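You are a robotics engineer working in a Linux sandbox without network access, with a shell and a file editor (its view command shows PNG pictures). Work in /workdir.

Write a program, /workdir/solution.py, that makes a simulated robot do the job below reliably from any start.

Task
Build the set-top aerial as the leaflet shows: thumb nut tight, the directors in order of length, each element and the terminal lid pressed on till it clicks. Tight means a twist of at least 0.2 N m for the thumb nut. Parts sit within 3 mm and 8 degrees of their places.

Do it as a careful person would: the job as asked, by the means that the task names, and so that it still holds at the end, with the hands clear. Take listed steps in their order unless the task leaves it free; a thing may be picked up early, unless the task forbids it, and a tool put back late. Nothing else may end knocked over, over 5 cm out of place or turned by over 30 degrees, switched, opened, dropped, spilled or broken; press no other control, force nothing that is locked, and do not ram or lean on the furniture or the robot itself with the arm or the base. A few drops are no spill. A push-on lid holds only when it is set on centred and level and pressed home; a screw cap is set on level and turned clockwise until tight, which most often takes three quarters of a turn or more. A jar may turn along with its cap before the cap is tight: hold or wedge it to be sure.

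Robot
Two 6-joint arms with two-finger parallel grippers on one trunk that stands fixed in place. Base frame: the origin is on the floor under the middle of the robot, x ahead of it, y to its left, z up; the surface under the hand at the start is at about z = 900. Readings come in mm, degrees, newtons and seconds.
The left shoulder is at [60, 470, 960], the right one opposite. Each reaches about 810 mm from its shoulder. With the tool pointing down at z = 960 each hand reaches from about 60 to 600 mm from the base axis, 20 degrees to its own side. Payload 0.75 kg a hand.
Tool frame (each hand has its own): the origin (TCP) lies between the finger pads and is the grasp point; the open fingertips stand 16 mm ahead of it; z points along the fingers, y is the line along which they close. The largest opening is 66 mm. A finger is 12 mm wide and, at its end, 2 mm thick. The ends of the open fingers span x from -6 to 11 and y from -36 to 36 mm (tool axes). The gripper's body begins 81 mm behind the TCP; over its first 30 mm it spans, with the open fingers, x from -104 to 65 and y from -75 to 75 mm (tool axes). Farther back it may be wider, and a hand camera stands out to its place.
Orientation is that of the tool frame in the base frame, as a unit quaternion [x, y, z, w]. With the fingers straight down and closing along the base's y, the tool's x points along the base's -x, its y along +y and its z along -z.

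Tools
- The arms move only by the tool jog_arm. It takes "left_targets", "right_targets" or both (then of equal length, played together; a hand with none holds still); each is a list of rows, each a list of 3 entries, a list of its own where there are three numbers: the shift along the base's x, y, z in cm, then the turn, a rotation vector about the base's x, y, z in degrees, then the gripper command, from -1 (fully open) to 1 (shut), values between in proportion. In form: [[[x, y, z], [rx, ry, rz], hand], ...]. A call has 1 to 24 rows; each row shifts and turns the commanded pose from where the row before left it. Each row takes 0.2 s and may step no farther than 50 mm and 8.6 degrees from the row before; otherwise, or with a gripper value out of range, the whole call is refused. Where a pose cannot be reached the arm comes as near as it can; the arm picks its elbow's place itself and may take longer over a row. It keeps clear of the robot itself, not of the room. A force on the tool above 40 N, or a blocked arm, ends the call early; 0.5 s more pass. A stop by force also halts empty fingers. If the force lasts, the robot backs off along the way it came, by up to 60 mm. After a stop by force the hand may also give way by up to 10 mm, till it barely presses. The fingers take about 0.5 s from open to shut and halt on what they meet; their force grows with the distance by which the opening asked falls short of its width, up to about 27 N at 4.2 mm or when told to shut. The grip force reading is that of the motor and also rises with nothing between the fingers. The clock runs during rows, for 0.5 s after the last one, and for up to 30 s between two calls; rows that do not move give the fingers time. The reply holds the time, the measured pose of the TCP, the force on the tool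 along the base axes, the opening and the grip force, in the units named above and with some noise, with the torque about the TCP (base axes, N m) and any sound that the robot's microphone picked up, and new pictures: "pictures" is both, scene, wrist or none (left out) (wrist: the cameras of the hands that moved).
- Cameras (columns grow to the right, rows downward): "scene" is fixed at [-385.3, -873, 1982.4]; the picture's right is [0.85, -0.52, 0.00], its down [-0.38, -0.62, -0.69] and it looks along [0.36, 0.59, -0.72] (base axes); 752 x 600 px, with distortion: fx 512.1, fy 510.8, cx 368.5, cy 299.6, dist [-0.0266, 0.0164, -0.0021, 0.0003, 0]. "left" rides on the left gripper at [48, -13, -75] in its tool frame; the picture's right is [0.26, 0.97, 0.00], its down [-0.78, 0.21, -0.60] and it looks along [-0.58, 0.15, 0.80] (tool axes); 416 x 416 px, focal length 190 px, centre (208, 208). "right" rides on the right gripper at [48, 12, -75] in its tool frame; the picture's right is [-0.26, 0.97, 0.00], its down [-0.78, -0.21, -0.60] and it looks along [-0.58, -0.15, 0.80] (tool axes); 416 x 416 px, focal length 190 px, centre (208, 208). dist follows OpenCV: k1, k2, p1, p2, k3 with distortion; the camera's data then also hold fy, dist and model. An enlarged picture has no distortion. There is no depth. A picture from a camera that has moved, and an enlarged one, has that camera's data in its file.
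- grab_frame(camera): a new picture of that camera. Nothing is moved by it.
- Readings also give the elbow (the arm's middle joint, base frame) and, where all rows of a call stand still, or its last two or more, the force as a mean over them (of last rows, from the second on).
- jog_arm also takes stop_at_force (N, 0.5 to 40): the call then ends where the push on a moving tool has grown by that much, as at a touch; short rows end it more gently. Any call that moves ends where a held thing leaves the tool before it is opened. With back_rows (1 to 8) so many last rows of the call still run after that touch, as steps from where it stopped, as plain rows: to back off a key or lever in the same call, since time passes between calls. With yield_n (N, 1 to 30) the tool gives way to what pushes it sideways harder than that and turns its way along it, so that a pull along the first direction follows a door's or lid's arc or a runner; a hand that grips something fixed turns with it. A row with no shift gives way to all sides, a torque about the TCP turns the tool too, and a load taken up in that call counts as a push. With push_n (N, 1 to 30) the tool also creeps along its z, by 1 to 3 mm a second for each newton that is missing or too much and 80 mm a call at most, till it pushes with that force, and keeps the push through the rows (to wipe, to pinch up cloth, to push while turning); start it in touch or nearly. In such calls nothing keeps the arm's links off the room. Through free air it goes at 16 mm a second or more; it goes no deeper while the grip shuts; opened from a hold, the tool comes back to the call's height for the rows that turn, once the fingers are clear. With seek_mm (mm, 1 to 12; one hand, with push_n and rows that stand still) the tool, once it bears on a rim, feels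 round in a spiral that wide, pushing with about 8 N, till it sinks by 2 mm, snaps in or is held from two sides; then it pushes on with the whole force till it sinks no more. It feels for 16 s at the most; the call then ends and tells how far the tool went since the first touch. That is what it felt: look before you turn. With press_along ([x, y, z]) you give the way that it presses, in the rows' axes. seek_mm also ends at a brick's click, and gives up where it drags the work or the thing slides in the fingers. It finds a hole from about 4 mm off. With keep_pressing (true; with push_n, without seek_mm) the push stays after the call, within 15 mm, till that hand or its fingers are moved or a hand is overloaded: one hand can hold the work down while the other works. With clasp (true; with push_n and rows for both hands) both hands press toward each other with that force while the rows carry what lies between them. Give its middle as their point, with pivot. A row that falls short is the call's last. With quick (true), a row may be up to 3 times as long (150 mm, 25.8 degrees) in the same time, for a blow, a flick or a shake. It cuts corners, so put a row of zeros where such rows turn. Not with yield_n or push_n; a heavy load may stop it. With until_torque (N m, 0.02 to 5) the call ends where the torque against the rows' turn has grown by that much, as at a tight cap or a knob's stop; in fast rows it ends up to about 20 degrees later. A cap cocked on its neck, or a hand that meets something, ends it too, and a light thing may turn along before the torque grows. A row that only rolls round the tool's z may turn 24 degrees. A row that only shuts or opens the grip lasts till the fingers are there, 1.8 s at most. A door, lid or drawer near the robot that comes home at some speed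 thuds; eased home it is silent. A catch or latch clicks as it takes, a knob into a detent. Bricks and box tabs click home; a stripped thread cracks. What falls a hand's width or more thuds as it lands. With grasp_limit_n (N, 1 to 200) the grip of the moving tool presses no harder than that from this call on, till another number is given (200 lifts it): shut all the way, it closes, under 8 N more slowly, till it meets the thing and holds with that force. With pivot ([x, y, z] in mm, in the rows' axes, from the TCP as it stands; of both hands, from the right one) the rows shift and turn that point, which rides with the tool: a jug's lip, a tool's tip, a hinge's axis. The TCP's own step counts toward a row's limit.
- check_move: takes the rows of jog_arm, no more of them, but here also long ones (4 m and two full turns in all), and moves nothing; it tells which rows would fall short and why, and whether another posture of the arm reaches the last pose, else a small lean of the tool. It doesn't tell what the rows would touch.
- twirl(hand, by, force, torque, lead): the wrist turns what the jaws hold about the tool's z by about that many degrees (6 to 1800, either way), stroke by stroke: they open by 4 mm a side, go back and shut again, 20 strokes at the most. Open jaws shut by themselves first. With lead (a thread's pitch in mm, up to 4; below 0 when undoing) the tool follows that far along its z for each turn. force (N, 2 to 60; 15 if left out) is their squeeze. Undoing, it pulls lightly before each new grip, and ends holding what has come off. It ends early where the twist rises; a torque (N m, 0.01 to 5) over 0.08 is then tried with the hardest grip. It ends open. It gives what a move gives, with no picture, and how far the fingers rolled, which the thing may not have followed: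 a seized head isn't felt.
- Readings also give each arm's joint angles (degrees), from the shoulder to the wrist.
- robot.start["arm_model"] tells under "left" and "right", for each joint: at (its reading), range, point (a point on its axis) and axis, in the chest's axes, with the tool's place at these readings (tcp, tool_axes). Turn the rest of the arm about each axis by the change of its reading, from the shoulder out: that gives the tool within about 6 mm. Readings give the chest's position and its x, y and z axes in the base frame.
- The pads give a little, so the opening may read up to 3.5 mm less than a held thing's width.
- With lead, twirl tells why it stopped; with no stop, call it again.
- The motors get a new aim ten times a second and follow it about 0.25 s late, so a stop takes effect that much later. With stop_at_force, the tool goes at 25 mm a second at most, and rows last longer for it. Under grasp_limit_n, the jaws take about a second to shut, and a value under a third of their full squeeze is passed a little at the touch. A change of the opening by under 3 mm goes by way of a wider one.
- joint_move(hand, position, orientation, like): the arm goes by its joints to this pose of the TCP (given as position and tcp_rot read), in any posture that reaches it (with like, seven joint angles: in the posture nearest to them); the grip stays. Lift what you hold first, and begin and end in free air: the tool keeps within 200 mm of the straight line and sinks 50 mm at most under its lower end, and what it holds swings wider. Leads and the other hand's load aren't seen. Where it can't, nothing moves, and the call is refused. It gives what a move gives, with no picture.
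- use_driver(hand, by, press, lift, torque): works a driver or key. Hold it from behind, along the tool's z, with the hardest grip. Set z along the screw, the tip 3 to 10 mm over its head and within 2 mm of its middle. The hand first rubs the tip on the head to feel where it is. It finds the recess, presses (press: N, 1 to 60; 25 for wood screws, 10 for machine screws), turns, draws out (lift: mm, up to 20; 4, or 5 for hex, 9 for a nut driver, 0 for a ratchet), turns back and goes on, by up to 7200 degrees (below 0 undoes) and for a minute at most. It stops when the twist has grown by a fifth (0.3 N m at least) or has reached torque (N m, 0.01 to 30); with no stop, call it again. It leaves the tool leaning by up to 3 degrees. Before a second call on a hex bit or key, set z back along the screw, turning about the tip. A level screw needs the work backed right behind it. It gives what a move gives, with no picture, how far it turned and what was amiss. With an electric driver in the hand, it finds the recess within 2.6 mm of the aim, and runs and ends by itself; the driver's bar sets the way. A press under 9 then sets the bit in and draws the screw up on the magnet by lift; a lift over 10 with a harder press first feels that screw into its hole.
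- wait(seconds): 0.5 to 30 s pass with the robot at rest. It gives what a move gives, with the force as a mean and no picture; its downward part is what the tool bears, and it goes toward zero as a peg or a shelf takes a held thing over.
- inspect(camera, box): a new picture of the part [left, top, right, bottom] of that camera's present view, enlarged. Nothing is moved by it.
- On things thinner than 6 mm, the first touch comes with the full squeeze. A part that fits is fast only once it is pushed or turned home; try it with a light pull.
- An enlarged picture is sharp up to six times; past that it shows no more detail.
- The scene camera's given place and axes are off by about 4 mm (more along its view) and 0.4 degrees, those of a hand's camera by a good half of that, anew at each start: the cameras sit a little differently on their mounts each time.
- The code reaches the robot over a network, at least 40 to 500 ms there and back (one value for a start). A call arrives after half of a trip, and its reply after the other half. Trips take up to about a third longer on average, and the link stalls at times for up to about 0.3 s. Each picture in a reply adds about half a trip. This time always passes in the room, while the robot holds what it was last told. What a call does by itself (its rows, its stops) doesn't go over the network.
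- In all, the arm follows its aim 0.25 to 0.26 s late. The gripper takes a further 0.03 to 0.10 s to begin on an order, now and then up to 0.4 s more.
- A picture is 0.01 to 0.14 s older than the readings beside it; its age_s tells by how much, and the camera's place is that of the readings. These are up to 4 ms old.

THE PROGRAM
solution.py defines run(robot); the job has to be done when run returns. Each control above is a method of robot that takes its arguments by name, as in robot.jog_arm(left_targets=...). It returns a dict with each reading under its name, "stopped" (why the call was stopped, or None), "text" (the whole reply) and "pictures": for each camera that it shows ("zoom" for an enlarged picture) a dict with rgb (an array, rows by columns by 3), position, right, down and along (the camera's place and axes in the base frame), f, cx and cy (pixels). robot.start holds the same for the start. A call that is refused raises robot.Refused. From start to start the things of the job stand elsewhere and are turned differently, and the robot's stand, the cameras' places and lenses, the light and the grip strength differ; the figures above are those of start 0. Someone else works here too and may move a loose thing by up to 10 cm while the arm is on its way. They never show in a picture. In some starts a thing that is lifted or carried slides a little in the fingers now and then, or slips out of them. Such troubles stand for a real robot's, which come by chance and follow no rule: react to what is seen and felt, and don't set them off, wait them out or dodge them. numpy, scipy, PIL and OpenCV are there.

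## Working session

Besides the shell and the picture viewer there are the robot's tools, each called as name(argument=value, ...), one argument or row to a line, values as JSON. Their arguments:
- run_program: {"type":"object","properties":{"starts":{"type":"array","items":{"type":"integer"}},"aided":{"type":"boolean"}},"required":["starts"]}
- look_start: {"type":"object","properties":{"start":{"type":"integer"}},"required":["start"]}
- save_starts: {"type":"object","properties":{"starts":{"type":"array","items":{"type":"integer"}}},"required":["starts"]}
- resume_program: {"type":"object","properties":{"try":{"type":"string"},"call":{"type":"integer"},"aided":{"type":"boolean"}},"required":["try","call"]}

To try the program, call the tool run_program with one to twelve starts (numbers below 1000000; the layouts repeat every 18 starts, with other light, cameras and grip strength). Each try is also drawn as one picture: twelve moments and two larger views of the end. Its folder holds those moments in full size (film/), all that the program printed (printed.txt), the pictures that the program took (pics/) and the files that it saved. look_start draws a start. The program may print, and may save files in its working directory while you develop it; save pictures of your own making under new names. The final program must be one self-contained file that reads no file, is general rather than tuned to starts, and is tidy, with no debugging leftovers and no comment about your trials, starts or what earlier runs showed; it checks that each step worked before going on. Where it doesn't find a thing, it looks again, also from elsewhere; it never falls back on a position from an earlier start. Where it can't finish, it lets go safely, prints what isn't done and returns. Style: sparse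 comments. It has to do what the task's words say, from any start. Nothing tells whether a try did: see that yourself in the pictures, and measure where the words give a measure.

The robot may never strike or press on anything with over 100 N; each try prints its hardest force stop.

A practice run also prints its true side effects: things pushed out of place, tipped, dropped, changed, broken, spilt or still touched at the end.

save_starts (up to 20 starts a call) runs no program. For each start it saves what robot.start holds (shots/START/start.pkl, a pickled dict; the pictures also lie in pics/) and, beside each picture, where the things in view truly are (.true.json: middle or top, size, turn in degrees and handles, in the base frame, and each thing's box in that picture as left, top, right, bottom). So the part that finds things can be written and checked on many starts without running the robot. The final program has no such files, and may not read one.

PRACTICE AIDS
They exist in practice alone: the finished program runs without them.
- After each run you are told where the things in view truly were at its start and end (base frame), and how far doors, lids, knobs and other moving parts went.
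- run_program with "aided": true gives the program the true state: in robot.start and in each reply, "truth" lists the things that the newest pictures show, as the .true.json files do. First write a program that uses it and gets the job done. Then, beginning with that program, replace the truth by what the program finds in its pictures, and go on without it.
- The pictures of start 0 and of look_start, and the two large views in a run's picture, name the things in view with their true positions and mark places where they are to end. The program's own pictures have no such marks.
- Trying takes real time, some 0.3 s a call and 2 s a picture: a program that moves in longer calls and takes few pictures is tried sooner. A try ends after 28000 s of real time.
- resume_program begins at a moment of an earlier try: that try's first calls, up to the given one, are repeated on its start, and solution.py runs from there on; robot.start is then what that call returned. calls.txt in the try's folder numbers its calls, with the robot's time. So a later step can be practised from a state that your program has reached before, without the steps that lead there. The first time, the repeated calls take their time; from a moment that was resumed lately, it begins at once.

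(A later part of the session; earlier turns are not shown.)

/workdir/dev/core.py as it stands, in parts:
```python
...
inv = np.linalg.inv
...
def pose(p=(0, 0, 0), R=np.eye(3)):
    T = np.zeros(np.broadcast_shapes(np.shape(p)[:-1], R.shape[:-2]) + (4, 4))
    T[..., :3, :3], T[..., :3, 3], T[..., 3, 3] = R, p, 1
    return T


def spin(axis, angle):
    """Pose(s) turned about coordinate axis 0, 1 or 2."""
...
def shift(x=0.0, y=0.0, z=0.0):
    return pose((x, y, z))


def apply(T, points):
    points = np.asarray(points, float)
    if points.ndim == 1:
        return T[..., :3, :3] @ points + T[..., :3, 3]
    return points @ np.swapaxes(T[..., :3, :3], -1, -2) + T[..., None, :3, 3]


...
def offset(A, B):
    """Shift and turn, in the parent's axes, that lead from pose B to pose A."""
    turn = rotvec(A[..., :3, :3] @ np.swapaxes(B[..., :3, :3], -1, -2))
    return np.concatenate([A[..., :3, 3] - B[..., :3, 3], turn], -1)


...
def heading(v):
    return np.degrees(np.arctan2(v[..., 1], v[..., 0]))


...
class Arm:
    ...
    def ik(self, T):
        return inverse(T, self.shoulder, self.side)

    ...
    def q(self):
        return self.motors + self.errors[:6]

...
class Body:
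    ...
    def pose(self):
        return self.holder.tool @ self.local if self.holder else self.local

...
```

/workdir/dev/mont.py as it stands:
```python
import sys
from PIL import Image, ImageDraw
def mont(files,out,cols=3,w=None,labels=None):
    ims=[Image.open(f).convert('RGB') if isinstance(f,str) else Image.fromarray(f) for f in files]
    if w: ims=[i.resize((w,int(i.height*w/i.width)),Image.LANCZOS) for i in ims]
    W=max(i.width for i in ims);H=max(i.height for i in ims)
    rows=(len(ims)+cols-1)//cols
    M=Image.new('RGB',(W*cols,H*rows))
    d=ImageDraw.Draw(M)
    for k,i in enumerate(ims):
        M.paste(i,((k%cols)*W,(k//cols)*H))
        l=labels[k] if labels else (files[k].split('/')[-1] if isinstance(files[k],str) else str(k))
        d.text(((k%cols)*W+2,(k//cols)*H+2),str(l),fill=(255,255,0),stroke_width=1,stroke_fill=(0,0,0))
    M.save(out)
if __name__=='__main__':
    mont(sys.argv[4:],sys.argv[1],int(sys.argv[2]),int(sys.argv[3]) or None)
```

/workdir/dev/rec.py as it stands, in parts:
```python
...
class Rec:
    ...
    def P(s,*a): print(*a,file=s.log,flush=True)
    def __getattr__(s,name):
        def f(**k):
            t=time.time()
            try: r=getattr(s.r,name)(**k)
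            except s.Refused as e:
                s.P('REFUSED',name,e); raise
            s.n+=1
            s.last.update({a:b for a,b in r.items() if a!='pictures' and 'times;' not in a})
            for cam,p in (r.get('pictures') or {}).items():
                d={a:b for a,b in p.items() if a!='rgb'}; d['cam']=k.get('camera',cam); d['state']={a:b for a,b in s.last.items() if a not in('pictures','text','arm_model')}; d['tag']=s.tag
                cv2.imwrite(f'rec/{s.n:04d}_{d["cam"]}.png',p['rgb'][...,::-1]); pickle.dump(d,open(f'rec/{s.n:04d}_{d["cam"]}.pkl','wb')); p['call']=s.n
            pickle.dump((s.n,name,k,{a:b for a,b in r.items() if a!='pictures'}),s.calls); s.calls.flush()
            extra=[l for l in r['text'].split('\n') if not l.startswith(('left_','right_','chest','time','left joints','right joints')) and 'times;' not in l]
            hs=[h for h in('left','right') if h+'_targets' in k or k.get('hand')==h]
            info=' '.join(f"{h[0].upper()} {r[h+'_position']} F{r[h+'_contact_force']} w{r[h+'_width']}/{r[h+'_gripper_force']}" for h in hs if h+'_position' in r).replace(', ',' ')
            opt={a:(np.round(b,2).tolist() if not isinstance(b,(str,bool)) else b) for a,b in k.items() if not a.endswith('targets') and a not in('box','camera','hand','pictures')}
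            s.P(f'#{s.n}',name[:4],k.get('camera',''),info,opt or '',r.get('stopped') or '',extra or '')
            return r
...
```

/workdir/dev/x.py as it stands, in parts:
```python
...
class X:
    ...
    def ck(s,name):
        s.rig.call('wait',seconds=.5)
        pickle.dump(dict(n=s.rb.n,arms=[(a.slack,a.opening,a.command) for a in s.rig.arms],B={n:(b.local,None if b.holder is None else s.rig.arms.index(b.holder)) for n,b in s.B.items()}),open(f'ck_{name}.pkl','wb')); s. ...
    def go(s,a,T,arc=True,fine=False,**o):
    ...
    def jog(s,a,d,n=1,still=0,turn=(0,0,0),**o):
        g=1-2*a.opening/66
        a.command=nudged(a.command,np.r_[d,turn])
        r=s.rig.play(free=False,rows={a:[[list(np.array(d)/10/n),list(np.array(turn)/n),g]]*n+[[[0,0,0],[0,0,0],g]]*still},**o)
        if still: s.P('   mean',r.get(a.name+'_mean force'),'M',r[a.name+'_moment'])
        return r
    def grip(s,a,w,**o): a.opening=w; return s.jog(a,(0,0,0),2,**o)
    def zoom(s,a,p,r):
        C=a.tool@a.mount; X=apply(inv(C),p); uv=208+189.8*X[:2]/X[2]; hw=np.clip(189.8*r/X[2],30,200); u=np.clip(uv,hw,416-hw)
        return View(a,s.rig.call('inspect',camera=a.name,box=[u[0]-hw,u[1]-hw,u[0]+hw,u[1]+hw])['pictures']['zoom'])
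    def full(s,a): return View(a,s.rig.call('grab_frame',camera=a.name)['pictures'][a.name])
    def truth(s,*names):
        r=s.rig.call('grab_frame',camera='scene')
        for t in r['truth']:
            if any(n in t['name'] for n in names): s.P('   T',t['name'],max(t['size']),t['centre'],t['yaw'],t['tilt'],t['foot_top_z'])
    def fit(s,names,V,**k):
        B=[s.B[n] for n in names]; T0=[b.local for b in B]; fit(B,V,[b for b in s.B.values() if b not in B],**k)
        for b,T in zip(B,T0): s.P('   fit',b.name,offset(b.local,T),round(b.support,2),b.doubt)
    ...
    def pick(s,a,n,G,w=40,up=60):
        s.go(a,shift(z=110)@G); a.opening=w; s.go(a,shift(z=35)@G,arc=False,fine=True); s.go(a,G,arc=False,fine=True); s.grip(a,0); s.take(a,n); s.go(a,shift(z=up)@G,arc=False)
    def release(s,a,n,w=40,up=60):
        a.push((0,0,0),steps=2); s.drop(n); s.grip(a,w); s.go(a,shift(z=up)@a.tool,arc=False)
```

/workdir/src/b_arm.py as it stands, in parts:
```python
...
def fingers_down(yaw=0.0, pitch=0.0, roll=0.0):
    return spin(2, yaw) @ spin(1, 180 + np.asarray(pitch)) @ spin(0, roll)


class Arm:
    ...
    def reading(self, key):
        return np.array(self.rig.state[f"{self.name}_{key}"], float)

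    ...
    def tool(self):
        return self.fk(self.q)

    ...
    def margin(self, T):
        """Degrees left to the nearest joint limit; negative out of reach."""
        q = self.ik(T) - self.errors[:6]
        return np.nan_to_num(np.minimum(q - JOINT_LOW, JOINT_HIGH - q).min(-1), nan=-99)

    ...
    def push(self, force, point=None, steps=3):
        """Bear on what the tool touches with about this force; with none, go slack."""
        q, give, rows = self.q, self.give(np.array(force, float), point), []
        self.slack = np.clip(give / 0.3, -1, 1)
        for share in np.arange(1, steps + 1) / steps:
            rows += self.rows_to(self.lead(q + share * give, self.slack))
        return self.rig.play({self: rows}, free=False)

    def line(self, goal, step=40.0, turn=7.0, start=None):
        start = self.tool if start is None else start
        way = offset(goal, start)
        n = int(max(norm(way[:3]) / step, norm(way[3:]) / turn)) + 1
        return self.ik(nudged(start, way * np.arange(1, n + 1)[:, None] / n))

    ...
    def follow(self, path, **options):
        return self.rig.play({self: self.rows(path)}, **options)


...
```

resume_program(
  try="015_start0",
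  call=177,
  aided=true,
)

```text
start 0: the program ran to its end; ended at 375 s after 58 calls; force stops 0; side effects: ae blue is still touched; picture: runs/017_start0/film.png
truly, at the start (base frame, mm): aerial foot middle [491.0, -126.0, 923.0], turned -93.0 degrees; mast middle [380.0, -294.0, 963.0], turned 172.0 degrees; boom middle [275.0, -155.0, 907.0], turned -90.0 degrees; thumb nut middle [405.0, -381.0, 907.0], turned 74.0 degrees; reflector middle [405.0, -600.0, 954.0], turned -90.0 degrees; dipole middle [482.0, -547.0, 923.0], turned -95.0 degrees; director middle [425.0, 161.0, 926.0], turned -86.0 degrees; director middle [417.0, 269.0, 926.0], turned -86.0 degrees; director middle [484.0, 90.0, 919.0], turned -85.0 degrees; director middle [422.0, 197.0, 926.0], turned -86.0 degrees; director middle [281.0, 69.0, 926.0], turned 3.0 degrees; director middle [420.0, 233.0, 926.0], turned -86.0 degrees; director middle [243.0, 50.0, 911.0], turned -177.0 degrees; terminal lid middle [397.0, -667.0, 908.0], turned 173.0 degrees; director board middle [425.0, 161.0, 912.0], turned -86.0 degrees; fittings board middle [405.0, -520.0, 915.0], turned -90.0 degrees
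truly, at the end (base frame, mm): aerial foot middle [402.0, -150.0, 923.0], turned -96.0 degrees; mast middle [402.0, -151.0, 975.0], turned -96.0 degrees; boom middle [396.0, -201.0, 1014.0], turned -97.0 degrees; thumb nut middle [402.0, -152.0, 1031.0], turned 175.0 degrees; reflector middle [405.0, -600.0, 954.0], turned -90.0 degrees; dipole middle [482.0, -547.0, 923.0], turned -95.0 degrees; director middle [425.0, 161.0, 926.0], turned -86.0 degrees; director middle [417.0, 269.0, 926.0], turned -86.0 degrees; director middle [484.0, 90.0, 919.0], turned -85.0 degrees; director middle [422.0, 197.0, 926.0], turned -86.0 degrees; director middle [326.0, 234.0, 1094.0], turned 10.0 degrees; director middle [420.0, 233.0, 926.0], turned -86.0 degrees; director middle [243.0, 50.0, 911.0], turned -177.0 degrees; terminal lid middle [397.0, -667.0, 908.0], turned 173.0 degrees; director board middle [425.0, 161.0, 912.0], turned -86.0 degrees; flat screwdriver middle [677.0, 237.0, 912.0], turned 32.0 degrees
```

```bash
cd /workdir; dev/lg | grep -v -E '^ e |w(39|40)\..*/0' | cut -c1-220
```

```text
 fit nut [-2.65 0.3 -0.26 -0.42 -1.94 2.73] 0.61 [0.43 0.62 0.46 0.76 1. 3.08]
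[ 401.09 -153.81 1051.38]
#180 R [400.1 -151.2 1095.6] F[5.6 5.3 4.3] w45.1/0.0 
#181 R [398.3 -150.7 1089.2] F[8.4 7.4 5.0] w45.1/0.1 
 err [-1.28 -1.23 14.89 -0.82 -1.4 -0.51]
#182 R [399.5 -149.4 1049.9] F[8.1 7.7 3.0] w45.1/0.1 
 err [-0.07 0.11 0.62 -0.03 -0.15 0.06]
#183 R [399.2 -148.9 1050.1] F[7.4 7.1 1.3] w24.9/26.9 
#184 R [399.0 -148.2 1050.1] F[4.6 5.9 0.8] w24.9/26.9 {'until_torque': 0.2} 
[-0.49 1.2 0.17] 149.40109200795877 [0.06 0.04 0.03] 292.1
 T boom 464.0 [395.0, -200.0, 1012.0] -96.0 7 [979.0, 1046.0]
 T thumb nut 26.0 [400.0, -151.0, 1036.0] 28.0 1 [1028.0, 1044.0]
#188 R [399.5 -148.5 1052.7] F[3.0 3.3 1.1] w23.6/27.3 
#189 R [398.3 -148.4 1052.4] F[0.0 1.1 -0.4] w23.4/27.6 {'until_torque': 0.2} 
[-1.19 1. 2.46] 149.4515346736145 [0.11 0.05 0.05] 302.8
 T boom 464.0 [395.0, -201.0, 1012.0] -97.0 7 [977.0, 1047.0]
 T thumb nut 26.0 [400.0, -152.0, 1035.0] 95.0 2 [1027.0, 1043.0]
#193 R [398.9 -149.3 1053.1] F[4.8 5.8 3.1] w24.9/27.3 
#194 R [398.7 -150.0 1052.9] F[-0.2 0.2 -0.5] w24.8/27.1 {'until_torque': 0.2} 
[-0.81 -0.6 2.96] 149.59875843906008 [ 0.17 -0.01 0.02] 313.6
 T boom 464.0 [395.0, -200.0, 1012.0] -97.0 6 [980.0, 1045.0]
 T thumb nut 26.0 [401.0, -151.0, 1034.0] 155.0 1 [1026.0, 1042.0]
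#198 R [398.7 -149.4 1052.8] F[0.7 1.2 -0.7] w24.7/27.0 
#199 R [397.7 -148.1 1053.2] F[4.5 3.9 -0.5] w22.9/26.9 {'until_torque': 0.2} 
[-1.79 1.29 3.26] 149.52987187216016 [-0.04 0.16 0.02] 324.3
 T boom 464.0 [394.0, -201.0, 1012.0] -96.0 7 [977.0, 1047.0]
 T thumb nut 26.0 [399.0, -152.0, 1033.0] -131.0 3 [1025.0, 1042.0]
#203 R [399.0 -149.8 1053.6] F[4.2 4.5 3.4] w24.4/27.1 
#204 R [398.4 -149.3 1053.5] F[0.3 0.7 -0.2] w24.5/27.2 {'until_torque': 0.2} 
[-1.1 0.1 3.56] 149.6846734296643 [0.13 0.04 0.08] 335.0
 T boom 464.0 [395.0, -200.0, 1014.0] -97.0 4 [990.0, 1037.0]
 T thumb nut 26.0 [401.0, -150.0, 1033.0] -71.0 1 [1025.0, 1040.0]
#208 R [398.5 -149.2 1053.5] F[5.2 4.7 2.7] w22.9/27.6 
#209 R [399.1 -150.3 1053.5] F[2.2 2.4 -0.5] w22.9/27.1 {'until_torque': 0.2} 
[-0.41 -0.9 3.55] 149.83071178616157 [ 0.08 -0.02 0.07] 345.8
 T boom 464.0 [395.0, -201.0, 1014.0] -97.0 3 [995.0, 1033.0]
 T thumb nut 26.0 [401.0, -151.0, 1032.0] 6.0 1 [1024.0, 1040.0]
#213 R [397.4 -149.7 1053.7] F[1.7 1.1 0.0] w23.0/27.4 
#214 R [399.1 -150.3 1054.9] F[-3.0 -1.3 -1.5] w0.1/21.1 {'until_torque': 0.2} stopped in row 15 (right hand): the held thing left the tool; the commanded pose is now the measured one ['stopped in row 15 (right hand): th
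[-0.41 -0.9 4.94] 37.489252296583224 [ 0.16 -0.09 0.02] 355.6
 T boom 464.0 [396.0, -201.0, 1014.0] -97.0 2 [999.0, 1029.0]
 T thumb nut 26.0 [402.0, -152.0, 1031.0] 175.0 1 [1023.0, 1039.0]
#217 R [399.1 -150.3 1055.0] F[-1.9 -1.8 -1.1] w0.1/21.0 
 mean [-1.77, -2.0, -1.74] M [0.15, -0.09, -0.03]
CK snug 218
#219 R [398.8 -150.0 1055.1] F[-0.5 0.2 0.0] w0.1/20.8 
 mean [-0.32, -0.32, -0.02] M [-0.13, 0.06, 0.0]
39.90826831313401
 T aerial foot 260.0 [402.0, -150.0, 923.0] -96.0 0 [900.0, 946.0]
 T thumb nut 26.0 [402.0, -152.0, 1031.0] 175.0 1 [1023.0, 1039.0]
#221 R [398.8 -150.1 1055.1] F[-0.6 -0.5 0.3] w0.1/20.7 
 mean [-0.08, 0.26, 0.38] M [-0.12, 0.05, -0.01]
42.90057682987071
 T aerial foot 260.0 [402.0, -150.0, 923.0] -96.0 0 [900.0, 946.0]
 T thumb nut 26.0 [402.0, -152.0, 1031.0] 175.0 1 [1023.0, 1039.0]
#223 R [398.8 -149.6 1054.5] F[4.8 4.7 4.8] w0.1/21.5 
 mean [3.51, 4.01, 3.77] M [-0.18, 0.12, 0.02]
46.00072562742047
 T aerial foot 260.0 [402.0, -150.0, 923.0] -96.0 0 [900.0, 946.0]
 T thumb nut 26.0 [402.0, -152.0, 1031.0] 175.0 1 [1023.0, 1039.0]
#225 R [398.3 -150.3 1054.5] F[-2.8 -3.5 -2.5] w0.1/20.5 
 mean [-4.1, -3.58, -2.95] M [0.05, -0.15, 0.02]
49.0938312159476
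 T aerial foot 260.0 [402.0, -150.0, 923.0] -96.0 0 [900.0, 946.0]
 T thumb nut 26.0 [402.0, -152.0, 1031.0] 175.0 1 [1023.0, 1039.0]
#227 R [398.8 -150.2 1056.1] F[-5.9 -5.1 -3.6] w0.1/20.6 
 mean [-3.88, -3.39, -2.31] M [0.16, -0.1, 0.03]
52.294367291041496
 T aerial foot 260.0 [402.0, -150.0, 923.0] -96.0 0 [900.0, 946.0]
 T thumb nut 26.0 [402.0, -152.0, 1031.0] 175.0 1 [1023.0, 1039.0]
#229 R [399.5 -149.3 1056.1] F[0.9 0.6 1.8] w0.1/20.6 
 mean [1.49, 1.48, 2.04] M [0.0, 0.08, 0.04]
55.044802640460176
 T aerial foot 260.0 [402.0, -150.0, 923.0] -96.0 0 [900.0, 946.0]
 T thumb nut 26.0 [402.0, -152.0, 1031.0] 175.0 1 [1023.0, 1039.0]
#231 R [399.0 -149.2 1056.1] F[-1.6 -1.4 -1.1] w0.1/20.3 
 mean [-2.49, -1.64, -1.71] M [0.03, -0.11, 0.04]
57.94666446419459
 T aerial foot 260.0 [402.0, -150.0, 923.0] -96.0 0 [900.0, 946.0]
 T thumb nut 26.0 [402.0, -152.0, 1031.0] 175.0 1 [1023.0, 1039.0]
#233 R [399.2 -149.7 1055.5] F[-2.8 -1.4 -1.5] w0.1/20.7 
 mean [-2.07, -2.01, -1.73] M [0.1, -0.17, -0.03]
61.02649915462633
 T aerial foot 260.0 [402.0, -150.0, 923.0] -96.0 0 [900.0, 946.0]
 T thumb nut 26.0 [402.0, -152.0, 1031.0] 175.0 1 [1023.0, 1039.0]
CK tight 235
```

```bash
cd /workdir; cat > solution.py <<'E'
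import sys; sys.path.insert(0,'/workdir/dev')
from x import *
def run(robot):
    x=X(robot,0,('017_start0','tight')); R,L,B=x.R,x.L,x.B
    m=B['mast'].local; p=apply(m,(0,0,120)); c=R.tool[:3,3]; c[2]=1022+6+16
    az=heading(c-R.shoulder)
    def at(q6,c): return pose(c)@fingers_down(az-q6)
    x.grip(R,36)
    for i in range(6):
        x.go(R,at(-150,c),fine=True)
        x.grip(R,0)
        if R.width<20: break
        r=x.jog(R,(0,0,0),20,turn=R.command[:3,2]*300,until_torque=.15); x.P(R.tool[:3,3]-c,R.q[5],R.reading('moment'),r['time'])
        x.truth('nut','boom')
        if r['stopped']: break
        x.grip(R,36)
    x.zoom(L,p,30); x.jog(R,(0,0,0),1,3)
    x.ck('snug')
    for i in range(10):
        x.jog(R,(0,0,0),2,3,turn=R.command[:3,2]*3); x.P(R.q[5]); x.truth('nut','foot')
        if R.reading('moment')[2]>.45: break
    R.push((0,0,0)); x.grip(R,50); x.go(R,shift(-30,-30,50)@R.tool)
    x.ck('tight')
    x.go(R,shift(330,-400,1130)@fingers_down(0))
    T=shift(280,-30,909.5)@spin(2,-90)@inv(B['blue'].local); x.P(L.ik(T))
    if L.margin(T)<0: T=shift(280,-30,909.5)@spin(2,90)@inv(B['blue'].local)
    x.go(L,shift(0,30,70)@T); x.go(L,T,arc=False,fine=True); x.release(L,'blue',up=40); x.go(L,shift(300,150,1100)@fingers_down(-80)); x.truth('director')
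    B['boom'].local=B['foot'].local@shift(50,0,106.7); V=[x.full(L),x.full(R),x.zoom(R,apply(B['boom'].local,(170,0,10)),90)]
    x.go(R,shift(250,-90,1120)@fingers_down(70)); V+=[x.full(R),x.zoom(R,B['blue'].middle,90),x.zoom(L,B['blue'].middle,90)]
    x.fit(['boom','blue'],V,reaches=(10,5,2))
    G=max([pose(B['blue'].middle+(0,0,9))@fingers_down(heading(B['blue'].local[:3,0])+t)@shift(-3) for t in(90,-90)],key=lambda T:-abs(R.ik(T)[5]))
    x.pick(R,'blue',G,up=170); x.fit(['blue'],[x.zoom(R,B['blue'].middle,40),x.full(R)])
    x.ck('held')
    def goal(h): return max([B['boom'].local@shift(211,0,15+h)@spin(2,t)@inv(B['blue'].local) for t in(0,180)],key=lambda T:-abs(R.ik(T)[5]))
    x.go(R,goal(50)); x.go(R,goal(14),arc=False,fine=True); x.full(R)
    x.ck('above')
    for h in(8,3,0): R.follow(R.line(goal(h),step=4),free=False); x.P(offset(R.tool,goal(0)))
    for f in (3,6,9,12,16,20,25):
        r=R.push((0,0,-f)); x.P(f,offset(R.tool,goal(0))); x.truth('foot','boom')
        if r.get('heard') or offset(R.tool,goal(0))[2]<-15: break
    R.push((0,0,0)); R.follow(R.line(goal(0),step=4),free=False)
    x.release(R,'blue'); x.truth('director','boom')
E
```

```text
(no output)
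```

resume_program(
  try="017_start0",
  call=235,
  aided=true,
)

```text
start 0: the program ran to its end; ended at 481 s after 89 calls; force stops 2, the hardest at 40 N; side effects: none; picture: runs/018_start0/film.png
truly, at the start (base frame, mm): aerial foot middle [491.0, -126.0, 923.0], turned -93.0 degrees; mast middle [380.0, -294.0, 963.0], turned 172.0 degrees; boom middle [275.0, -155.0, 907.0], turned -90.0 degrees; thumb nut middle [405.0, -381.0, 907.0], turned 74.0 degrees; reflector middle [405.0, -600.0, 954.0], turned -90.0 degrees; dipole middle [482.0, -547.0, 923.0], turned -95.0 degrees; director middle [425.0, 161.0, 926.0], turned -86.0 degrees; director middle [417.0, 269.0, 926.0], turned -86.0 degrees; director middle [484.0, 90.0, 919.0], turned -85.0 degrees; director middle [422.0, 197.0, 926.0], turned -86.0 degrees; director middle [281.0, 69.0, 926.0], turned 3.0 degrees; director middle [420.0, 233.0, 926.0], turned -86.0 degrees; director middle [243.0, 50.0, 911.0], turned -177.0 degrees; terminal lid middle [397.0, -667.0, 908.0], turned 173.0 degrees; director board middle [425.0, 161.0, 912.0], turned -86.0 degrees; fittings board middle [405.0, -520.0, 915.0], turned -90.0 degrees
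truly, at the end (base frame, mm): aerial foot middle [407.0, -160.0, 923.0], turned -65.0 degrees; mast middle [407.0, -161.0, 975.0], turned -65.0 degrees; boom middle [428.0, -206.0, 1015.0], turned -65.0 degrees; thumb nut middle [407.0, -162.0, 1031.0], turned 36.0 degrees; reflector middle [405.0, -600.0, 954.0], turned -90.0 degrees; dipole middle [482.0, -547.0, 923.0], turned -95.0 degrees; director middle [425.0, 161.0, 926.0], turned -86.0 degrees; director middle [417.0, 269.0, 926.0], turned -86.0 degrees; director middle [484.0, 90.0, 919.0], turned -85.0 degrees; director middle [422.0, 197.0, 926.0], turned -86.0 degrees; director middle [317.0, -410.0, 913.0], turned -79.0 degrees; director middle [420.0, 233.0, 926.0], turned -86.0 degrees; director middle [243.0, 50.0, 911.0], turned -177.0 degrees; terminal lid middle [397.0, -667.0, 908.0], turned 173.0 degrees; fittings board middle [405.0, -520.0, 915.0], turned -90.0 degrees; director board middle [425.0, 161.0, 912.0], turned -86.0 degrees
```

```bash
cd /workdir; dev/lg | grep -v -E '^ e |^ err|w(3.|40|5.)\..*/0|director 1[^5]' | cut -c1-250
```

```text
#237 R [401.8 -146.5 1034.5] F[0.6 1.7 4.1] w38.0/14.2 
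#238 R [403.7 -148.3 1034.7] F[-1.5 -1.5 -1.6] w36.4/5.6 stopped in row 5 (right hand): the arm was blocked; the commanded pose is now the measured one ['stops so far: 1', 'stopped in row 5 (right hand): the arm was blocked; the commanded pose is now
#243 R [398.2 -151.0 1040.0] F[0.1 -1.7 0.0] w23.9/27.5 ['stops so far: 1']
#244 R [404.1 -152.0 1042.3] F[1.0 -0.3 -3.4] w23.1/27.1 {'until_torque': 0.15} stopped in row 12 (right hand): the torque grew by the amount asked; the commanded pose is now the measured one ['stops so far: 1', 'stopped in row 12 (right hand): the t
[ 4.78 -2.28 0.35] 9.175861267202757 [ 0.04 0.17 -0.15] 393.0
 T boom 464.0 [422.0, -203.0, 1018.0] -64.0 4 [1009.0, 1026.0]
 T thumb nut 26.0 [399.0, -159.0, 1032.0] 56.0 4 [1024.0, 1041.0]
#247 R [404.3 -152.1 1042.2] F[1.3 0.8 -2.2] w23.1/27.2 ['stops so far: 1']
 mean [1.11, 0.46, -2.33] M [0.01, 0.19, -0.05]
CK snug 248
#249 R [404.9 -152.4 1042.1] F[1.0 -0.2 -3.2] w23.1/27.1 ['stops so far: 1']
 mean [0.65, -0.6, -3.72] M [0.05, -0.03, 0.17]
9.691124156530027
 T aerial foot 260.0 [406.0, -156.0, 925.0] -64.0 2 [899.0, 950.0]
 T thumb nut 26.0 [400.0, -160.0, 1032.0] 56.0 4 [1024.0, 1041.0]
#251 R [405.4 -152.6 1042.1] F[0.4 -0.4 -4.0] w23.1/26.6 ['stops so far: 1']
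 mean [0.3, -1.06, -3.73] M [0.08, 0.01, 0.18]
12.64571250264129
 T aerial foot 260.0 [406.0, -156.0, 925.0] -64.0 2 [900.0, 950.0]
 T thumb nut 26.0 [400.0, -159.0, 1032.0] 53.0 4 [1024.0, 1041.0]
#253 R [407.4 -152.4 1041.6] F[7.4 4.7 2.8] w23.2/27.1 ['stops so far: 1']
 mean [8.02, 5.47, 1.97] M [-0.14, 0.16, 0.21]
15.414444392160936
 T aerial foot 260.0 [407.0, -156.0, 924.0] -64.0 1 [900.0, 948.0]
 T thumb nut 26.0 [402.0, -159.0, 1032.0] 51.0 3 [1023.0, 1040.0]
#255 R [407.7 -152.8 1041.6] F[3.5 0.0 -2.2] w23.2/26.6 ['stops so far: 1']
 mean [2.75, 0.87, -2.72] M [0.05, -0.21, 0.25]
18.137079705658476
 T aerial foot 260.0 [407.0, -156.0, 924.0] -64.0 1 [900.0, 948.0]
 T thumb nut 26.0 [403.0, -159.0, 1032.0] 48.0 3 [1023.0, 1040.0]
#257 R [408.0 -152.6 1041.6] F[6.5 3.4 -0.3] w23.2/26.7 ['stops so far: 1']
 mean [5.34, 2.69, -0.61] M [-0.01, 0.08, 0.29]
20.941629770461244
 T aerial foot 260.0 [407.0, -156.0, 924.0] -64.0 1 [900.0, 947.0]
 T thumb nut 26.0 [403.0, -159.0, 1031.0] 46.0 3 [1023.0, 1040.0]
#259 R [408.1 -152.9 1041.5] F[7.1 4.1 2.3] w23.2/27.0 ['stops so far: 1']
 mean [7.56, 3.8, 1.16] M [-0.16, 0.01, 0.32]
24.018765797989744
 T aerial foot 260.0 [407.0, -156.0, 924.0] -64.0 1 [900.0, 947.0]
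 T thumb nut 26.0 [403.0, -158.0, 1031.0] 44.0 3 [1023.0, 1040.0]
#261 R [408.2 -153.1 1041.4] F[5.6 2.5 -0.6] w23.2/27.2 ['stops so far: 1']
 mean [5.74, 2.7, -0.41] M [-0.03, -0.1, 0.3]
26.55741880781947
 T aerial foot 260.0 [407.0, -156.0, 924.0] -64.0 1 [900.0, 947.0]
 T thumb nut 26.0 [403.0, -158.0, 1031.0] 42.0 2 [1023.0, 1039.0]
#263 R [408.1 -153.3 1041.1] F[4.1 1.5 -1.2] w23.2/26.4 ['stops so far: 1']
 mean [3.97, 0.78, -1.18] M [-0.15, -0.11, 0.36]
29.19260669694148
 T aerial foot 260.0 [407.0, -156.0, 924.0] -64.0 1 [900.0, 947.0]
 T thumb nut 26.0 [403.0, -158.0, 1031.0] 39.0 2 [1023.0, 1039.0]
#265 R [408.2 -153.5 1041.1] F[2.7 -0.6 -4.3] w23.3/26.6 ['stops so far: 1']
 mean [2.3, -1.16, -3.36] M [-0.01, -0.19, 0.35]
32.244497391364746
 T aerial foot 260.0 [406.0, -156.0, 923.0] -64.0 1 [900.0, 947.0]
 T thumb nut 26.0 [403.0, -158.0, 1031.0] 37.0 2 [1023.0, 1039.0]
#267 R [408.3 -154.1 1041.2] F[4.3 1.4 -1.6] w23.5/27.0 ['stops so far: 1']
 mean [4.02, -0.12, -2.27] M [0.01, -0.14, 0.35]
35.31682456553002
 T aerial foot 260.0 [405.0, -157.0, 923.0] -65.0 0 [900.0, 947.0]
 T thumb nut 26.0 [403.0, -158.0, 1031.0] 35.0 1 [1023.0, 1039.0]
#269 R [409.7 -154.5 1040.2] F[3.4 1.9 8.3] w23.5/27.2 ['stops so far: 1']
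CK tight 272
[ 65.4 43.18 49.47 2. 87.97 -114.54]
#274 L [277.3 6.3 990.9] F[-4.7 10.1 -2.8] w16.7/27.0 ['stops so far: 1']
#275 L [284.2 -19.9 944.8] F[-9.5 21.9 15.6] w16.7/27.4 ['stops so far: 1']
#276 L [285.6 -21.5 944.6] F[-0.7 1.3 3.8] w16.7/27.3 stopped in row 1 (left hand): the force on the tool passed its limit at 40 N (the readings are from after the stop); the commanded pose is now the measured one ['stops so far: 2, the hardest at 40
#277 L [285.0 -22.2 944.4] F[-0.4 2.7 18.6] w16.7/27.2 ['stops so far: 2, the hardest at 40 N']
#278 L [285.3 -22.5 943.6] F[-8.5 17.4 28.0] w16.7/26.5 ['stops so far: 2, the hardest at 40 N']
#279 L [285.4 -23.3 945.0] F[-0.3 0.6 5.4] w16.7/27.2 stopped in row 1 (left hand): the force on the tool passed its limit at 40 N (the readings are from after the stop); the commanded pose is now the measured one ['stops so far: 3, the hardest at 40
#280 L [286.6 -23.9 948.3] F[4.2 -10.4 2.1] w16.7/27.4 ['stops so far: 3, the hardest at 40 N']
 T director 152.0 [287.0, -28.0, 911.0] -86.0 14 [898.0, 925.0]
 T director board 250.0 [425.0, 161.0, 912.0] -86.0 0 [900.0, 924.0]
 fit boom [ 1.45 0.65 -2.01 -0.86 -1.01 -0.65] 0.09 [0.87 0.6 0.87 0.47 2.89 0.27]
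 fit blue [ -1.33 -1.52 -14.73 2.89 -9.05 -3.37] 0.44 [0.35 0.49 0.77 1.9 1.36 0.63]
#297 R [286.1 -27.3 929.1] F[-4.0 -7.1 -0.5] w16.9/26.9 ['stops so far: 3, the hardest at 40 N']
#298 R [285.9 -26.4 1098.5] F[-4.4 -9.9 -6.6] w16.9/26.6 ['stops so far: 3, the hardest at 40 N']
 fit blue [-0.21 -0.21 1.07 4.13 6.08 -0.85] 0.28 [0.7 0.47 1.85 1.76 1.95 1.04]
CK held 301
#302 R [375.1 -408.0 1083.0] F[6.7 2.0 2.6] w16.9/27.3 ['stops so far: 3, the hardest at 40 N']
#303 R [373.1 -407.3 1045.6] F[6.9 1.7 2.3] w16.9/27.6 ['stops so far: 3, the hardest at 40 N']
#304 R [374.5 -406.9 1046.1] F[-4.3 -0.3 -2.7] w16.9/26.9 ['stops so far: 3, the hardest at 40 N']
#305 R [374.1 -408.2 1046.5] F[5.1 0.1 0.5] w16.9/26.6 ['stops so far: 3, the hardest at 40 N']
CK above 307
#308 R [374.7 -408.1 1040.7] F[1.6 0.0 2.5] w16.9/26.6 ['stops so far: 3, the hardest at 40 N']
[ 0.19 -0.1 8.43 -0.12 -0.08 -0.11]
#309 R [374.9 -408.2 1036.5] F[0.0 0.7 3.0] w16.9/27.5 ['stops so far: 3, the hardest at 40 N']
[ 0.4 -0.19 4.23 -0.12 -0.08 -0.22]
#310 R [375.4 -408.4 1033.8] F[0.4 -0.6 3.4] w16.9/26.4 ['stops so far: 3, the hardest at 40 N']
[ 0.9 -0.39 1.53 -0.12 -0.08 -0.22]
#311 R [374.6 -409.5 1032.1] F[-2.8 -0.6 0.1] w16.9/27.1 ['stops so far: 3, the hardest at 40 N']
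3 [ 0.1 -1.49 -0.14 -0.44 0.29 -0.21]
 T aerial foot 260.0 [407.0, -160.0, 923.0] -65.0 0 [900.0, 946.0]
 T boom 464.0 [428.0, -206.0, 1015.0] -65.0 1 [1002.0, 1027.0]
#313 R [375.1 -411.3 1028.1] F[-1.0 -0.3 1.0] w16.9/27.5 ['stops so far: 3, the hardest at 40 N']
6 [ 0.6 -3.29 -4.11 -1.1 0.8 -0.29]
 T aerial foot 260.0 [407.0, -160.0, 923.0] -65.0 0 [900.0, 946.0]
 T boom 464.0 [428.0, -206.0, 1015.0] -65.0 1 [1002.0, 1027.0]
#315 R [375.2 -413.2 1022.3] F[0.9 0.6 2.6] w16.9/26.6 ['stops so far: 3, the hardest at 40 N']
9 [ 0.7 -5.19 -9.83 -1.72 1.77 -0.37]
 T aerial foot 260.0 [407.0, -160.0, 923.0] -65.0 0 [900.0, 946.0]
 T boom 464.0 [428.0, -206.0, 1015.0] -65.0 1 [1002.0, 1027.0]
#317 R [375.1 -415.5 1014.4] F[-0.2 0.5 2.5] w16.9/27.0 ['stops so far: 3, the hardest at 40 N']
12 [ 0.6 -7.49 -17.66 -2.45 2.74 -0.33]
 T aerial foot 260.0 [407.0, -160.0, 923.0] -65.0 0 [900.0, 946.0]
 T boom 464.0 [428.0, -206.0, 1015.0] -65.0 1 [1002.0, 1027.0]
#319 R [375.1 -415.7 1014.4] F[-0.3 0.2 -2.4] w16.9/27.1 ['stops so far: 3, the hardest at 40 N']
#320 R [375.3 -408.4 1033.2] F[0.7 0.1 -3.0] w16.9/26.5 ['stops so far: 3, the hardest at 40 N']
#321 R [375.3 -408.3 1033.4] F[0.5 -0.6 -1.4] w16.9/26.6 ['stops so far: 3, the hardest at 40 N']
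 T boom 464.0 [428.0, -206.0, 1015.0] -65.0 1 [1002.0, 1027.0]
 T director 152.0 [317.0, -410.0, 913.0] -79.0 51 [899.0, 927.0]
 T director board 250.0 [425.0, 161.0, 912.0] -86.0 0 [900.0, 924.0]
```

```bash
cd /workdir; sed -i "s/'left joints','right joints'))/'left joints','right joints','stop','taken'))/; s/r.get('stopped') or ''/(r.get('stopped') or '')[:90]/" dev/rec.py; cat > solution.py <<'E'
import sys; sys.path.insert(0,'/workdir/dev')
from x import *
def run(robot):
    x=X(robot,0,('018_start0','held')); R,L,B=x.R,x.L,x.B
    B['boom'].local=shift(428,-208,1007)@spin(2,-65); B['foot'].local=shift(407,-162,900)@spin(2,-65); B['mast'].local=B['foot'].local@shift(z=12); B['nut'].local=B['foot'].local@shift(z=123)
    def put(n,hx,turns=(0,180)):
        def goal(h): return max([B['boom'].local@shift(hx,0,15+h)@spin(2,t)@inv(B[n].local) for t in turns],key=lambda T:-abs(R.ik(T)[5]))
        x.go(R,goal(70)); V=[x.full(R),x.zoom(L,B['boom'].middle,200)]; x.fit(['boom'],V); x.go(R,goal(35),arc=False); V+=[x.full(R),x.zoom(L,B[n].middle,70)]; x.fit(['boom',n],V)
        x.go(R,goal(14),arc=False,fine=True)
        x.ck('above'+n)
        for h in(8,3): R.follow(R.line(goal(h),step=4),free=False); x.P(offset(R.tool,goal(0)))
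        for f in (3,6,9,12,16,20,25):
            r=R.push((0,0,-f)); x.P(f,offset(R.tool,goal(0))); x.truth('foot','boom')
            if r.get('heard') or offset(R.tool,goal(0))[2]<-12: break
        x.zoom(L,B[n].middle,40)
        R.push((0,0,0)); R.follow(R.line(goal(0),step=4),free=False)
        x.release(R,n); x.truth('director','boom','refl'); x.zoom(L,B[n].middle,40)
    put('blue',211)
    x.ck('blue')
    x.go(R,shift(400,-450,1150)@fingers_down(0)); x.pick(R,'reflector',B['reflector'].local@shift(z=67)@fingers_down(90)@shift(-2),up=150); x.fit(['reflector'],[x.full(R)])
    put('reflector',124)
E
```

```text
(no output)
```

resume_program(
  try="018_start0",
  call=301,
  aided=true,
)

```text
start 0: the program ran to its end; ended at 525 s after 72 calls; force stops 2, the hardest at 40 N; side effects: none; picture: runs/019_start0/film.png
truly, at the start (base frame, mm): aerial foot middle [491.0, -126.0, 923.0], turned -93.0 degrees; mast middle [380.0, -294.0, 963.0], turned 172.0 degrees; boom middle [275.0, -155.0, 907.0], turned -90.0 degrees; thumb nut middle [405.0, -381.0, 907.0], turned 74.0 degrees; reflector middle [405.0, -600.0, 954.0], turned -90.0 degrees; dipole middle [482.0, -547.0, 923.0], turned -95.0 degrees; director middle [425.0, 161.0, 926.0], turned -86.0 degrees; director middle [417.0, 269.0, 926.0], turned -86.0 degrees; director middle [484.0, 90.0, 919.0], turned -85.0 degrees; director middle [422.0, 197.0, 926.0], turned -86.0 degrees; director middle [281.0, 69.0, 926.0], turned 3.0 degrees; director middle [420.0, 233.0, 926.0], turned -86.0 degrees; director middle [243.0, 50.0, 911.0], turned -177.0 degrees; terminal lid middle [397.0, -667.0, 908.0], turned 173.0 degrees; director board middle [425.0,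 161.0, 912.0], turned -86.0 degrees; fittings board middle [405.0, -520.0, 915.0], turned -90.0 degrees
truly, at the end (base frame, mm): aerial foot middle [407.0, -159.0, 923.0], turned -65.0 degrees; mast middle [408.0, -160.0, 975.0], turned -65.0 degrees; boom middle [429.0, -206.0, 1014.0], turned -66.0 degrees; thumb nut middle [408.0, -161.0, 1031.0], turned 36.0 degrees; reflector middle [480.0, -319.0, 1050.0], turned -66.0 degrees; dipole middle [482.0, -543.0, 923.0], turned -91.0 degrees; director middle [425.0, 161.0, 926.0], turned -86.0 degrees; director middle [417.0, 269.0, 926.0], turned -86.0 degrees; director middle [484.0, 90.0, 919.0], turned -85.0 degrees; director middle [422.0, 197.0, 926.0], turned -86.0 degrees; director middle [413.0, -472.0, 921.0], turned 117.0 degrees; director middle [420.0, 233.0, 926.0], turned -86.0 degrees; director middle [243.0, 50.0, 911.0], turned -177.0 degrees; terminal lid middle [397.0, -667.0, 908.0], turned 173.0 degrees; director board middle [425.0, 161.0, 912.0], turned -86.0 degrees; leaflet middle [715.0, -375.0, 1033.0], turned -90.0 degrees
```

```bash
cd /workdir; dev/lg | grep -v -E '^ e |^ err|w(3.|40|5.)\..*/0|director 1[^5]|board' | cut -c1-250
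```

```text
#302 R [521.3 -399.4 1102.5] F[2.1 0.3 -1.5] w16.8/26.9 
 fit boom [ 1.27 1.14 0.95 2.98 -4.31 -0.62] 0.63 [0.36 0.54 0.43 0.36 0.78 0.05]
#305 R [515.4 -394.2 1062.3] F[10.6 1.3 3.5] w16.8/27.5 
 fit boom [-0.38 -0.03 0.05 -0.53 1.22 -0. ] 0.57 [0.29 0.37 0.31 0.31 0.68 0.04]
 fit blue [-0.22 0.59 0.11 -0.34 2.48 -1.66] 0.18 [0.3 0.4 0.39 1.5 0.69 0.66]
#308 R [517.7 -396.4 1049.5] F[9.1 1.5 6.0] w16.8/27.0 
#309 R [518.0 -397.7 1045.8] F[-0.6 0.9 10.8] w16.8/26.6 
#310 R [517.5 -400.2 1042.3] F[-4.3 -0.6 7.4] w16.8/27.2 
#311 R [515.9 -398.0 1047.3] F[7.5 1.6 8.4] w16.8/26.9 
#312 R [518.6 -399.1 1043.0] F[-6.0 -0.7 6.6] w16.8/27.2 
CK aboveblue 313
#314 R [518.1 -397.9 1044.8] F[7.1 -0.2 11.4] w16.8/27.1 
[-0.03 -0.19 15.18 0.12 -0.76 -0.25]
#315 R [521.2 -404.8 1032.8] F[4.2 -2.6 14.1] w16.8/27.0 
[ 3.06 -7.04 3.21 -0.3 -0.34 -1.18]
#316 R [521.8 -406.7 1029.9] F[-4.3 -1.0 11.4] w16.8/27.2 
3 [ 3.65 -8.93 0.34 -0.59 -0.03 -1.62]
 T aerial foot 260.0 [408.0, -162.0, 933.0] -65.0 5 [898.0, 967.0]
 T boom 464.0 [434.0, -219.0, 1017.0] -65.0 9 [975.0, 1059.0]
#318 R [522.8 -410.6 1025.4] F[0.1 -0.3 14.4] w16.8/27.0 
6 [ 4.64 -12.82 -4.12 -1.17 0.58 -2.07]
 T aerial foot 260.0 [408.0, -163.0, 937.0] -65.0 7 [898.0, 975.0]
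 T boom 464.0 [435.0, -222.0, 1019.0] -65.0 10 [970.0, 1069.0]
#320 R [524.0 -415.4 1018.5] F[3.7 -0.5 17.5] w16.8/26.2 
9 [ 5.83 -17.6 -10.97 -1.88 1.28 -2.64]
 T aerial foot 260.0 [409.0, -165.0, 943.0] -65.0 10 [898.0, 988.0]
 T boom 464.0 [437.0, -228.0, 1022.0] -65.0 13 [961.0, 1082.0]
#322 R [525.4 -422.2 1007.3] F[4.5 -1.6 14.5] w16.8/27.1 
12 [ 7.22 -24.36 -22.07 -2.72 2.67 -3.29]
 T aerial foot 260.0 [412.0, -167.0, 952.0] -66.0 14 [898.0, 1006.0]
 T boom 464.0 [441.0, -236.0, 1026.0] -66.0 18 [949.0, 1103.0]
#325 R [526.4 -422.0 1010.5] F[4.3 1.7 11.7] w16.8/26.7 
#326 R [520.2 -409.6 1036.7] F[2.9 -3.2 10.4] w16.8/26.6 
#327 R [519.8 -409.5 1037.7] F[-2.4 -0.2 7.3] w16.8/27.2 
 T boom 464.0 [429.0, -205.0, 1015.0] -66.0 1 [1002.0, 1027.0]
 T reflector 260.0 [405.0, -600.0, 954.0] -90.0 0 [915.0, 994.0]
 T director 152.0 [413.0, -472.0, 921.0] 117.0 74 [896.0, 946.0]
CK blue 332
#339 R [406.2 -601.9 990.8] F[-2.7 1.8 0.0] w11.2/26.7 
#340 R [407.8 -600.4 1141.6] F[-4.5 1.4 -4.2] w11.2/27.0 
 fit reflector [ 0.02 -0.16 -0.7 0.32 -0.34 0.1 ] 0.5 [1.33 0.61 3.32 0.55 1.93 0.37]
#342 R [472.3 -321.2 1157.9] F[-8.4 -3.3 -7.2] w11.2/27.1 
 fit boom [ 0.59 0.4 0.13 -0.77 2.19 -0.05] 0.6 [0.46 0.63 0.52 0.44 0.97 0.05]
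#345 R [480.9 -321.0 1117.4] F[1.6 1.1 2.6] w11.2/26.8 
 fit boom [ 0.07 -0.01 0.07 -0.13 0.29 -0.01] 0.54 [0.31 0.41 0.34 0.3 0.66 0.04]
 fit reflector [ 0.68 -0.83 0.54 1.59 1.06 0.75] 0.36 [0.28 0.42 0.33 0.32 0.18 0.22]
#348 R [481.9 -320.4 1098.7] F[8.8 4.2 4.5] w11.2/27.6 
CK abovereflector 349
#350 R [482.6 -320.6 1095.0] F[10.5 3.2 5.0] w11.2/27.0 
[ 0.64 -1.23 9.65 0.08 -0.4 0.09]
#351 R [482.4 -321.5 1093.6] F[8.2 2.1 6.3] w11.2/26.8 
[ 0.44 -2.11 8.22 0.29 -0.82 -0.06]
#352 R [482.8 -322.3 1091.9] F[-2.3 -1.2 3.8] w11.2/27.3 
3 [ 0.83 -2.9 6.53 0.26 -0.7 -0.17]
 T aerial foot 260.0 [407.0, -159.0, 923.0] -65.0 0 [900.0, 946.0]
 T boom 464.0 [430.0, -207.0, 1014.0] -65.0 2 [998.0, 1030.0]
#354 R [483.4 -322.8 1090.6] F[1.3 1.0 9.9] w11.2/27.2 
6 [ 1.43 -3.4 5.24 0.24 -0.59 -0.05]
 T aerial foot 260.0 [407.0, -159.0, 923.0] -65.0 0 [900.0, 946.0]
 T boom 464.0 [430.0, -207.0, 1013.0] -65.0 3 [995.0, 1032.0]
#356 R [483.8 -323.4 1088.7] F[-6.2 -2.0 9.3] w11.2/27.0 
9 [ 1.83 -4. 3.37 -0.08 -0.19 -0.15]
 T aerial foot 260.0 [407.0, -159.0, 923.0] -65.0 0 [900.0, 946.0]
 T boom 464.0 [430.0, -208.0, 1013.0] -65.0 3 [993.0, 1033.0]
#358 R [483.6 -324.1 1088.0] F[3.6 2.0 20.4] w11.2/26.7 
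12 [ 1.63 -4.69 2.66 -0.17 -0.33 -0.16]
 T aerial foot 260.0 [407.0, -159.0, 923.0] -65.0 0 [900.0, 946.0]
 T boom 464.0 [430.0, -208.0, 1013.0] -65.0 3 [992.0, 1034.0]
#360 R [483.6 -324.6 1087.7] F[-0.7 1.8 19.1] w11.2/27.3 
16 [ 1.62 -5.19 2.36 -0.39 -0.38 -0.16]
 T aerial foot 260.0 [407.0, -159.0, 923.0] -65.0 0 [900.0, 946.0]
 T boom 464.0 [430.0, -209.0, 1013.0] -66.0 3 [991.0, 1034.0]
#362 R [483.8 -325.7 1087.0] F[-0.6 -0.3 22.7] w11.2/26.6 
20 [ 1.82 -6.29 1.67 -0.86 -0.37 -0.06]
 T aerial foot 260.0 [407.0, -159.0, 924.0] -65.0 0 [900.0, 947.0]
 T boom 464.0 [430.0, -209.0, 1013.0] -66.0 4 [990.0, 1036.0]
#364 R [484.6 -330.6 1083.8] F[-2.0 -1.1 25.3] w11.3/27.4 
25 [ 2.6 -11.17 -1.5 -1.74 -0.09 -0.17]
 T aerial foot 260.0 [408.0, -160.0, 928.0] -65.0 2 [899.0, 956.0]
 T boom 464.0 [431.0, -214.0, 1015.0] -66.0 6 [983.0, 1047.0]
#367 R [483.1 -325.1 1090.0] F[-5.8 0.4 2.6] w11.4/27.1 
#368 R [483.6 -322.2 1090.0] F[1.2 -1.8 10.3] w10.9/27.0 
#369 R [483.7 -321.9 1090.9] F[-1.5 -0.2 1.4] w10.9/26.5 
 T boom 464.0 [429.0, -206.0, 1014.0] -66.0 1 [1002.0, 1027.0]
 T reflector 260.0 [480.0, -319.0, 1050.0] -66.0 1 [1010.0, 1090.0]
 T director 152.0 [413.0, -472.0, 921.0] 117.0 74 [896.0, 946.0]
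```

```bash
cd /workdir; rm tmp/a.png; python dev/mont.py tmp/a.png 4 380 runs/018_start0/rec/0299*.png runs/019_start0/rec/030[367]*.png runs/019_start0/rec/0324*.png runs/019_start0/rec/034[67]*.png  runs/019_start0/rec/037*left.png; grep -c heard runs/01*/log.txt
```

```text
runs/010_start0/log.txt:0
runs/011_start1/log.txt:0
runs/011_start2/log.txt:0
runs/011_start21/log.txt:0
runs/012_start0/log.txt:1
runs/013_start0/log.txt:1
runs/014_start0/log.txt:0
runs/015_start0/log.txt:0
runs/016_start0/log.txt:0
runs/017_start0/log.txt:0
runs/018_start0/log.txt:0
runs/019_start0/log.txt:0
```

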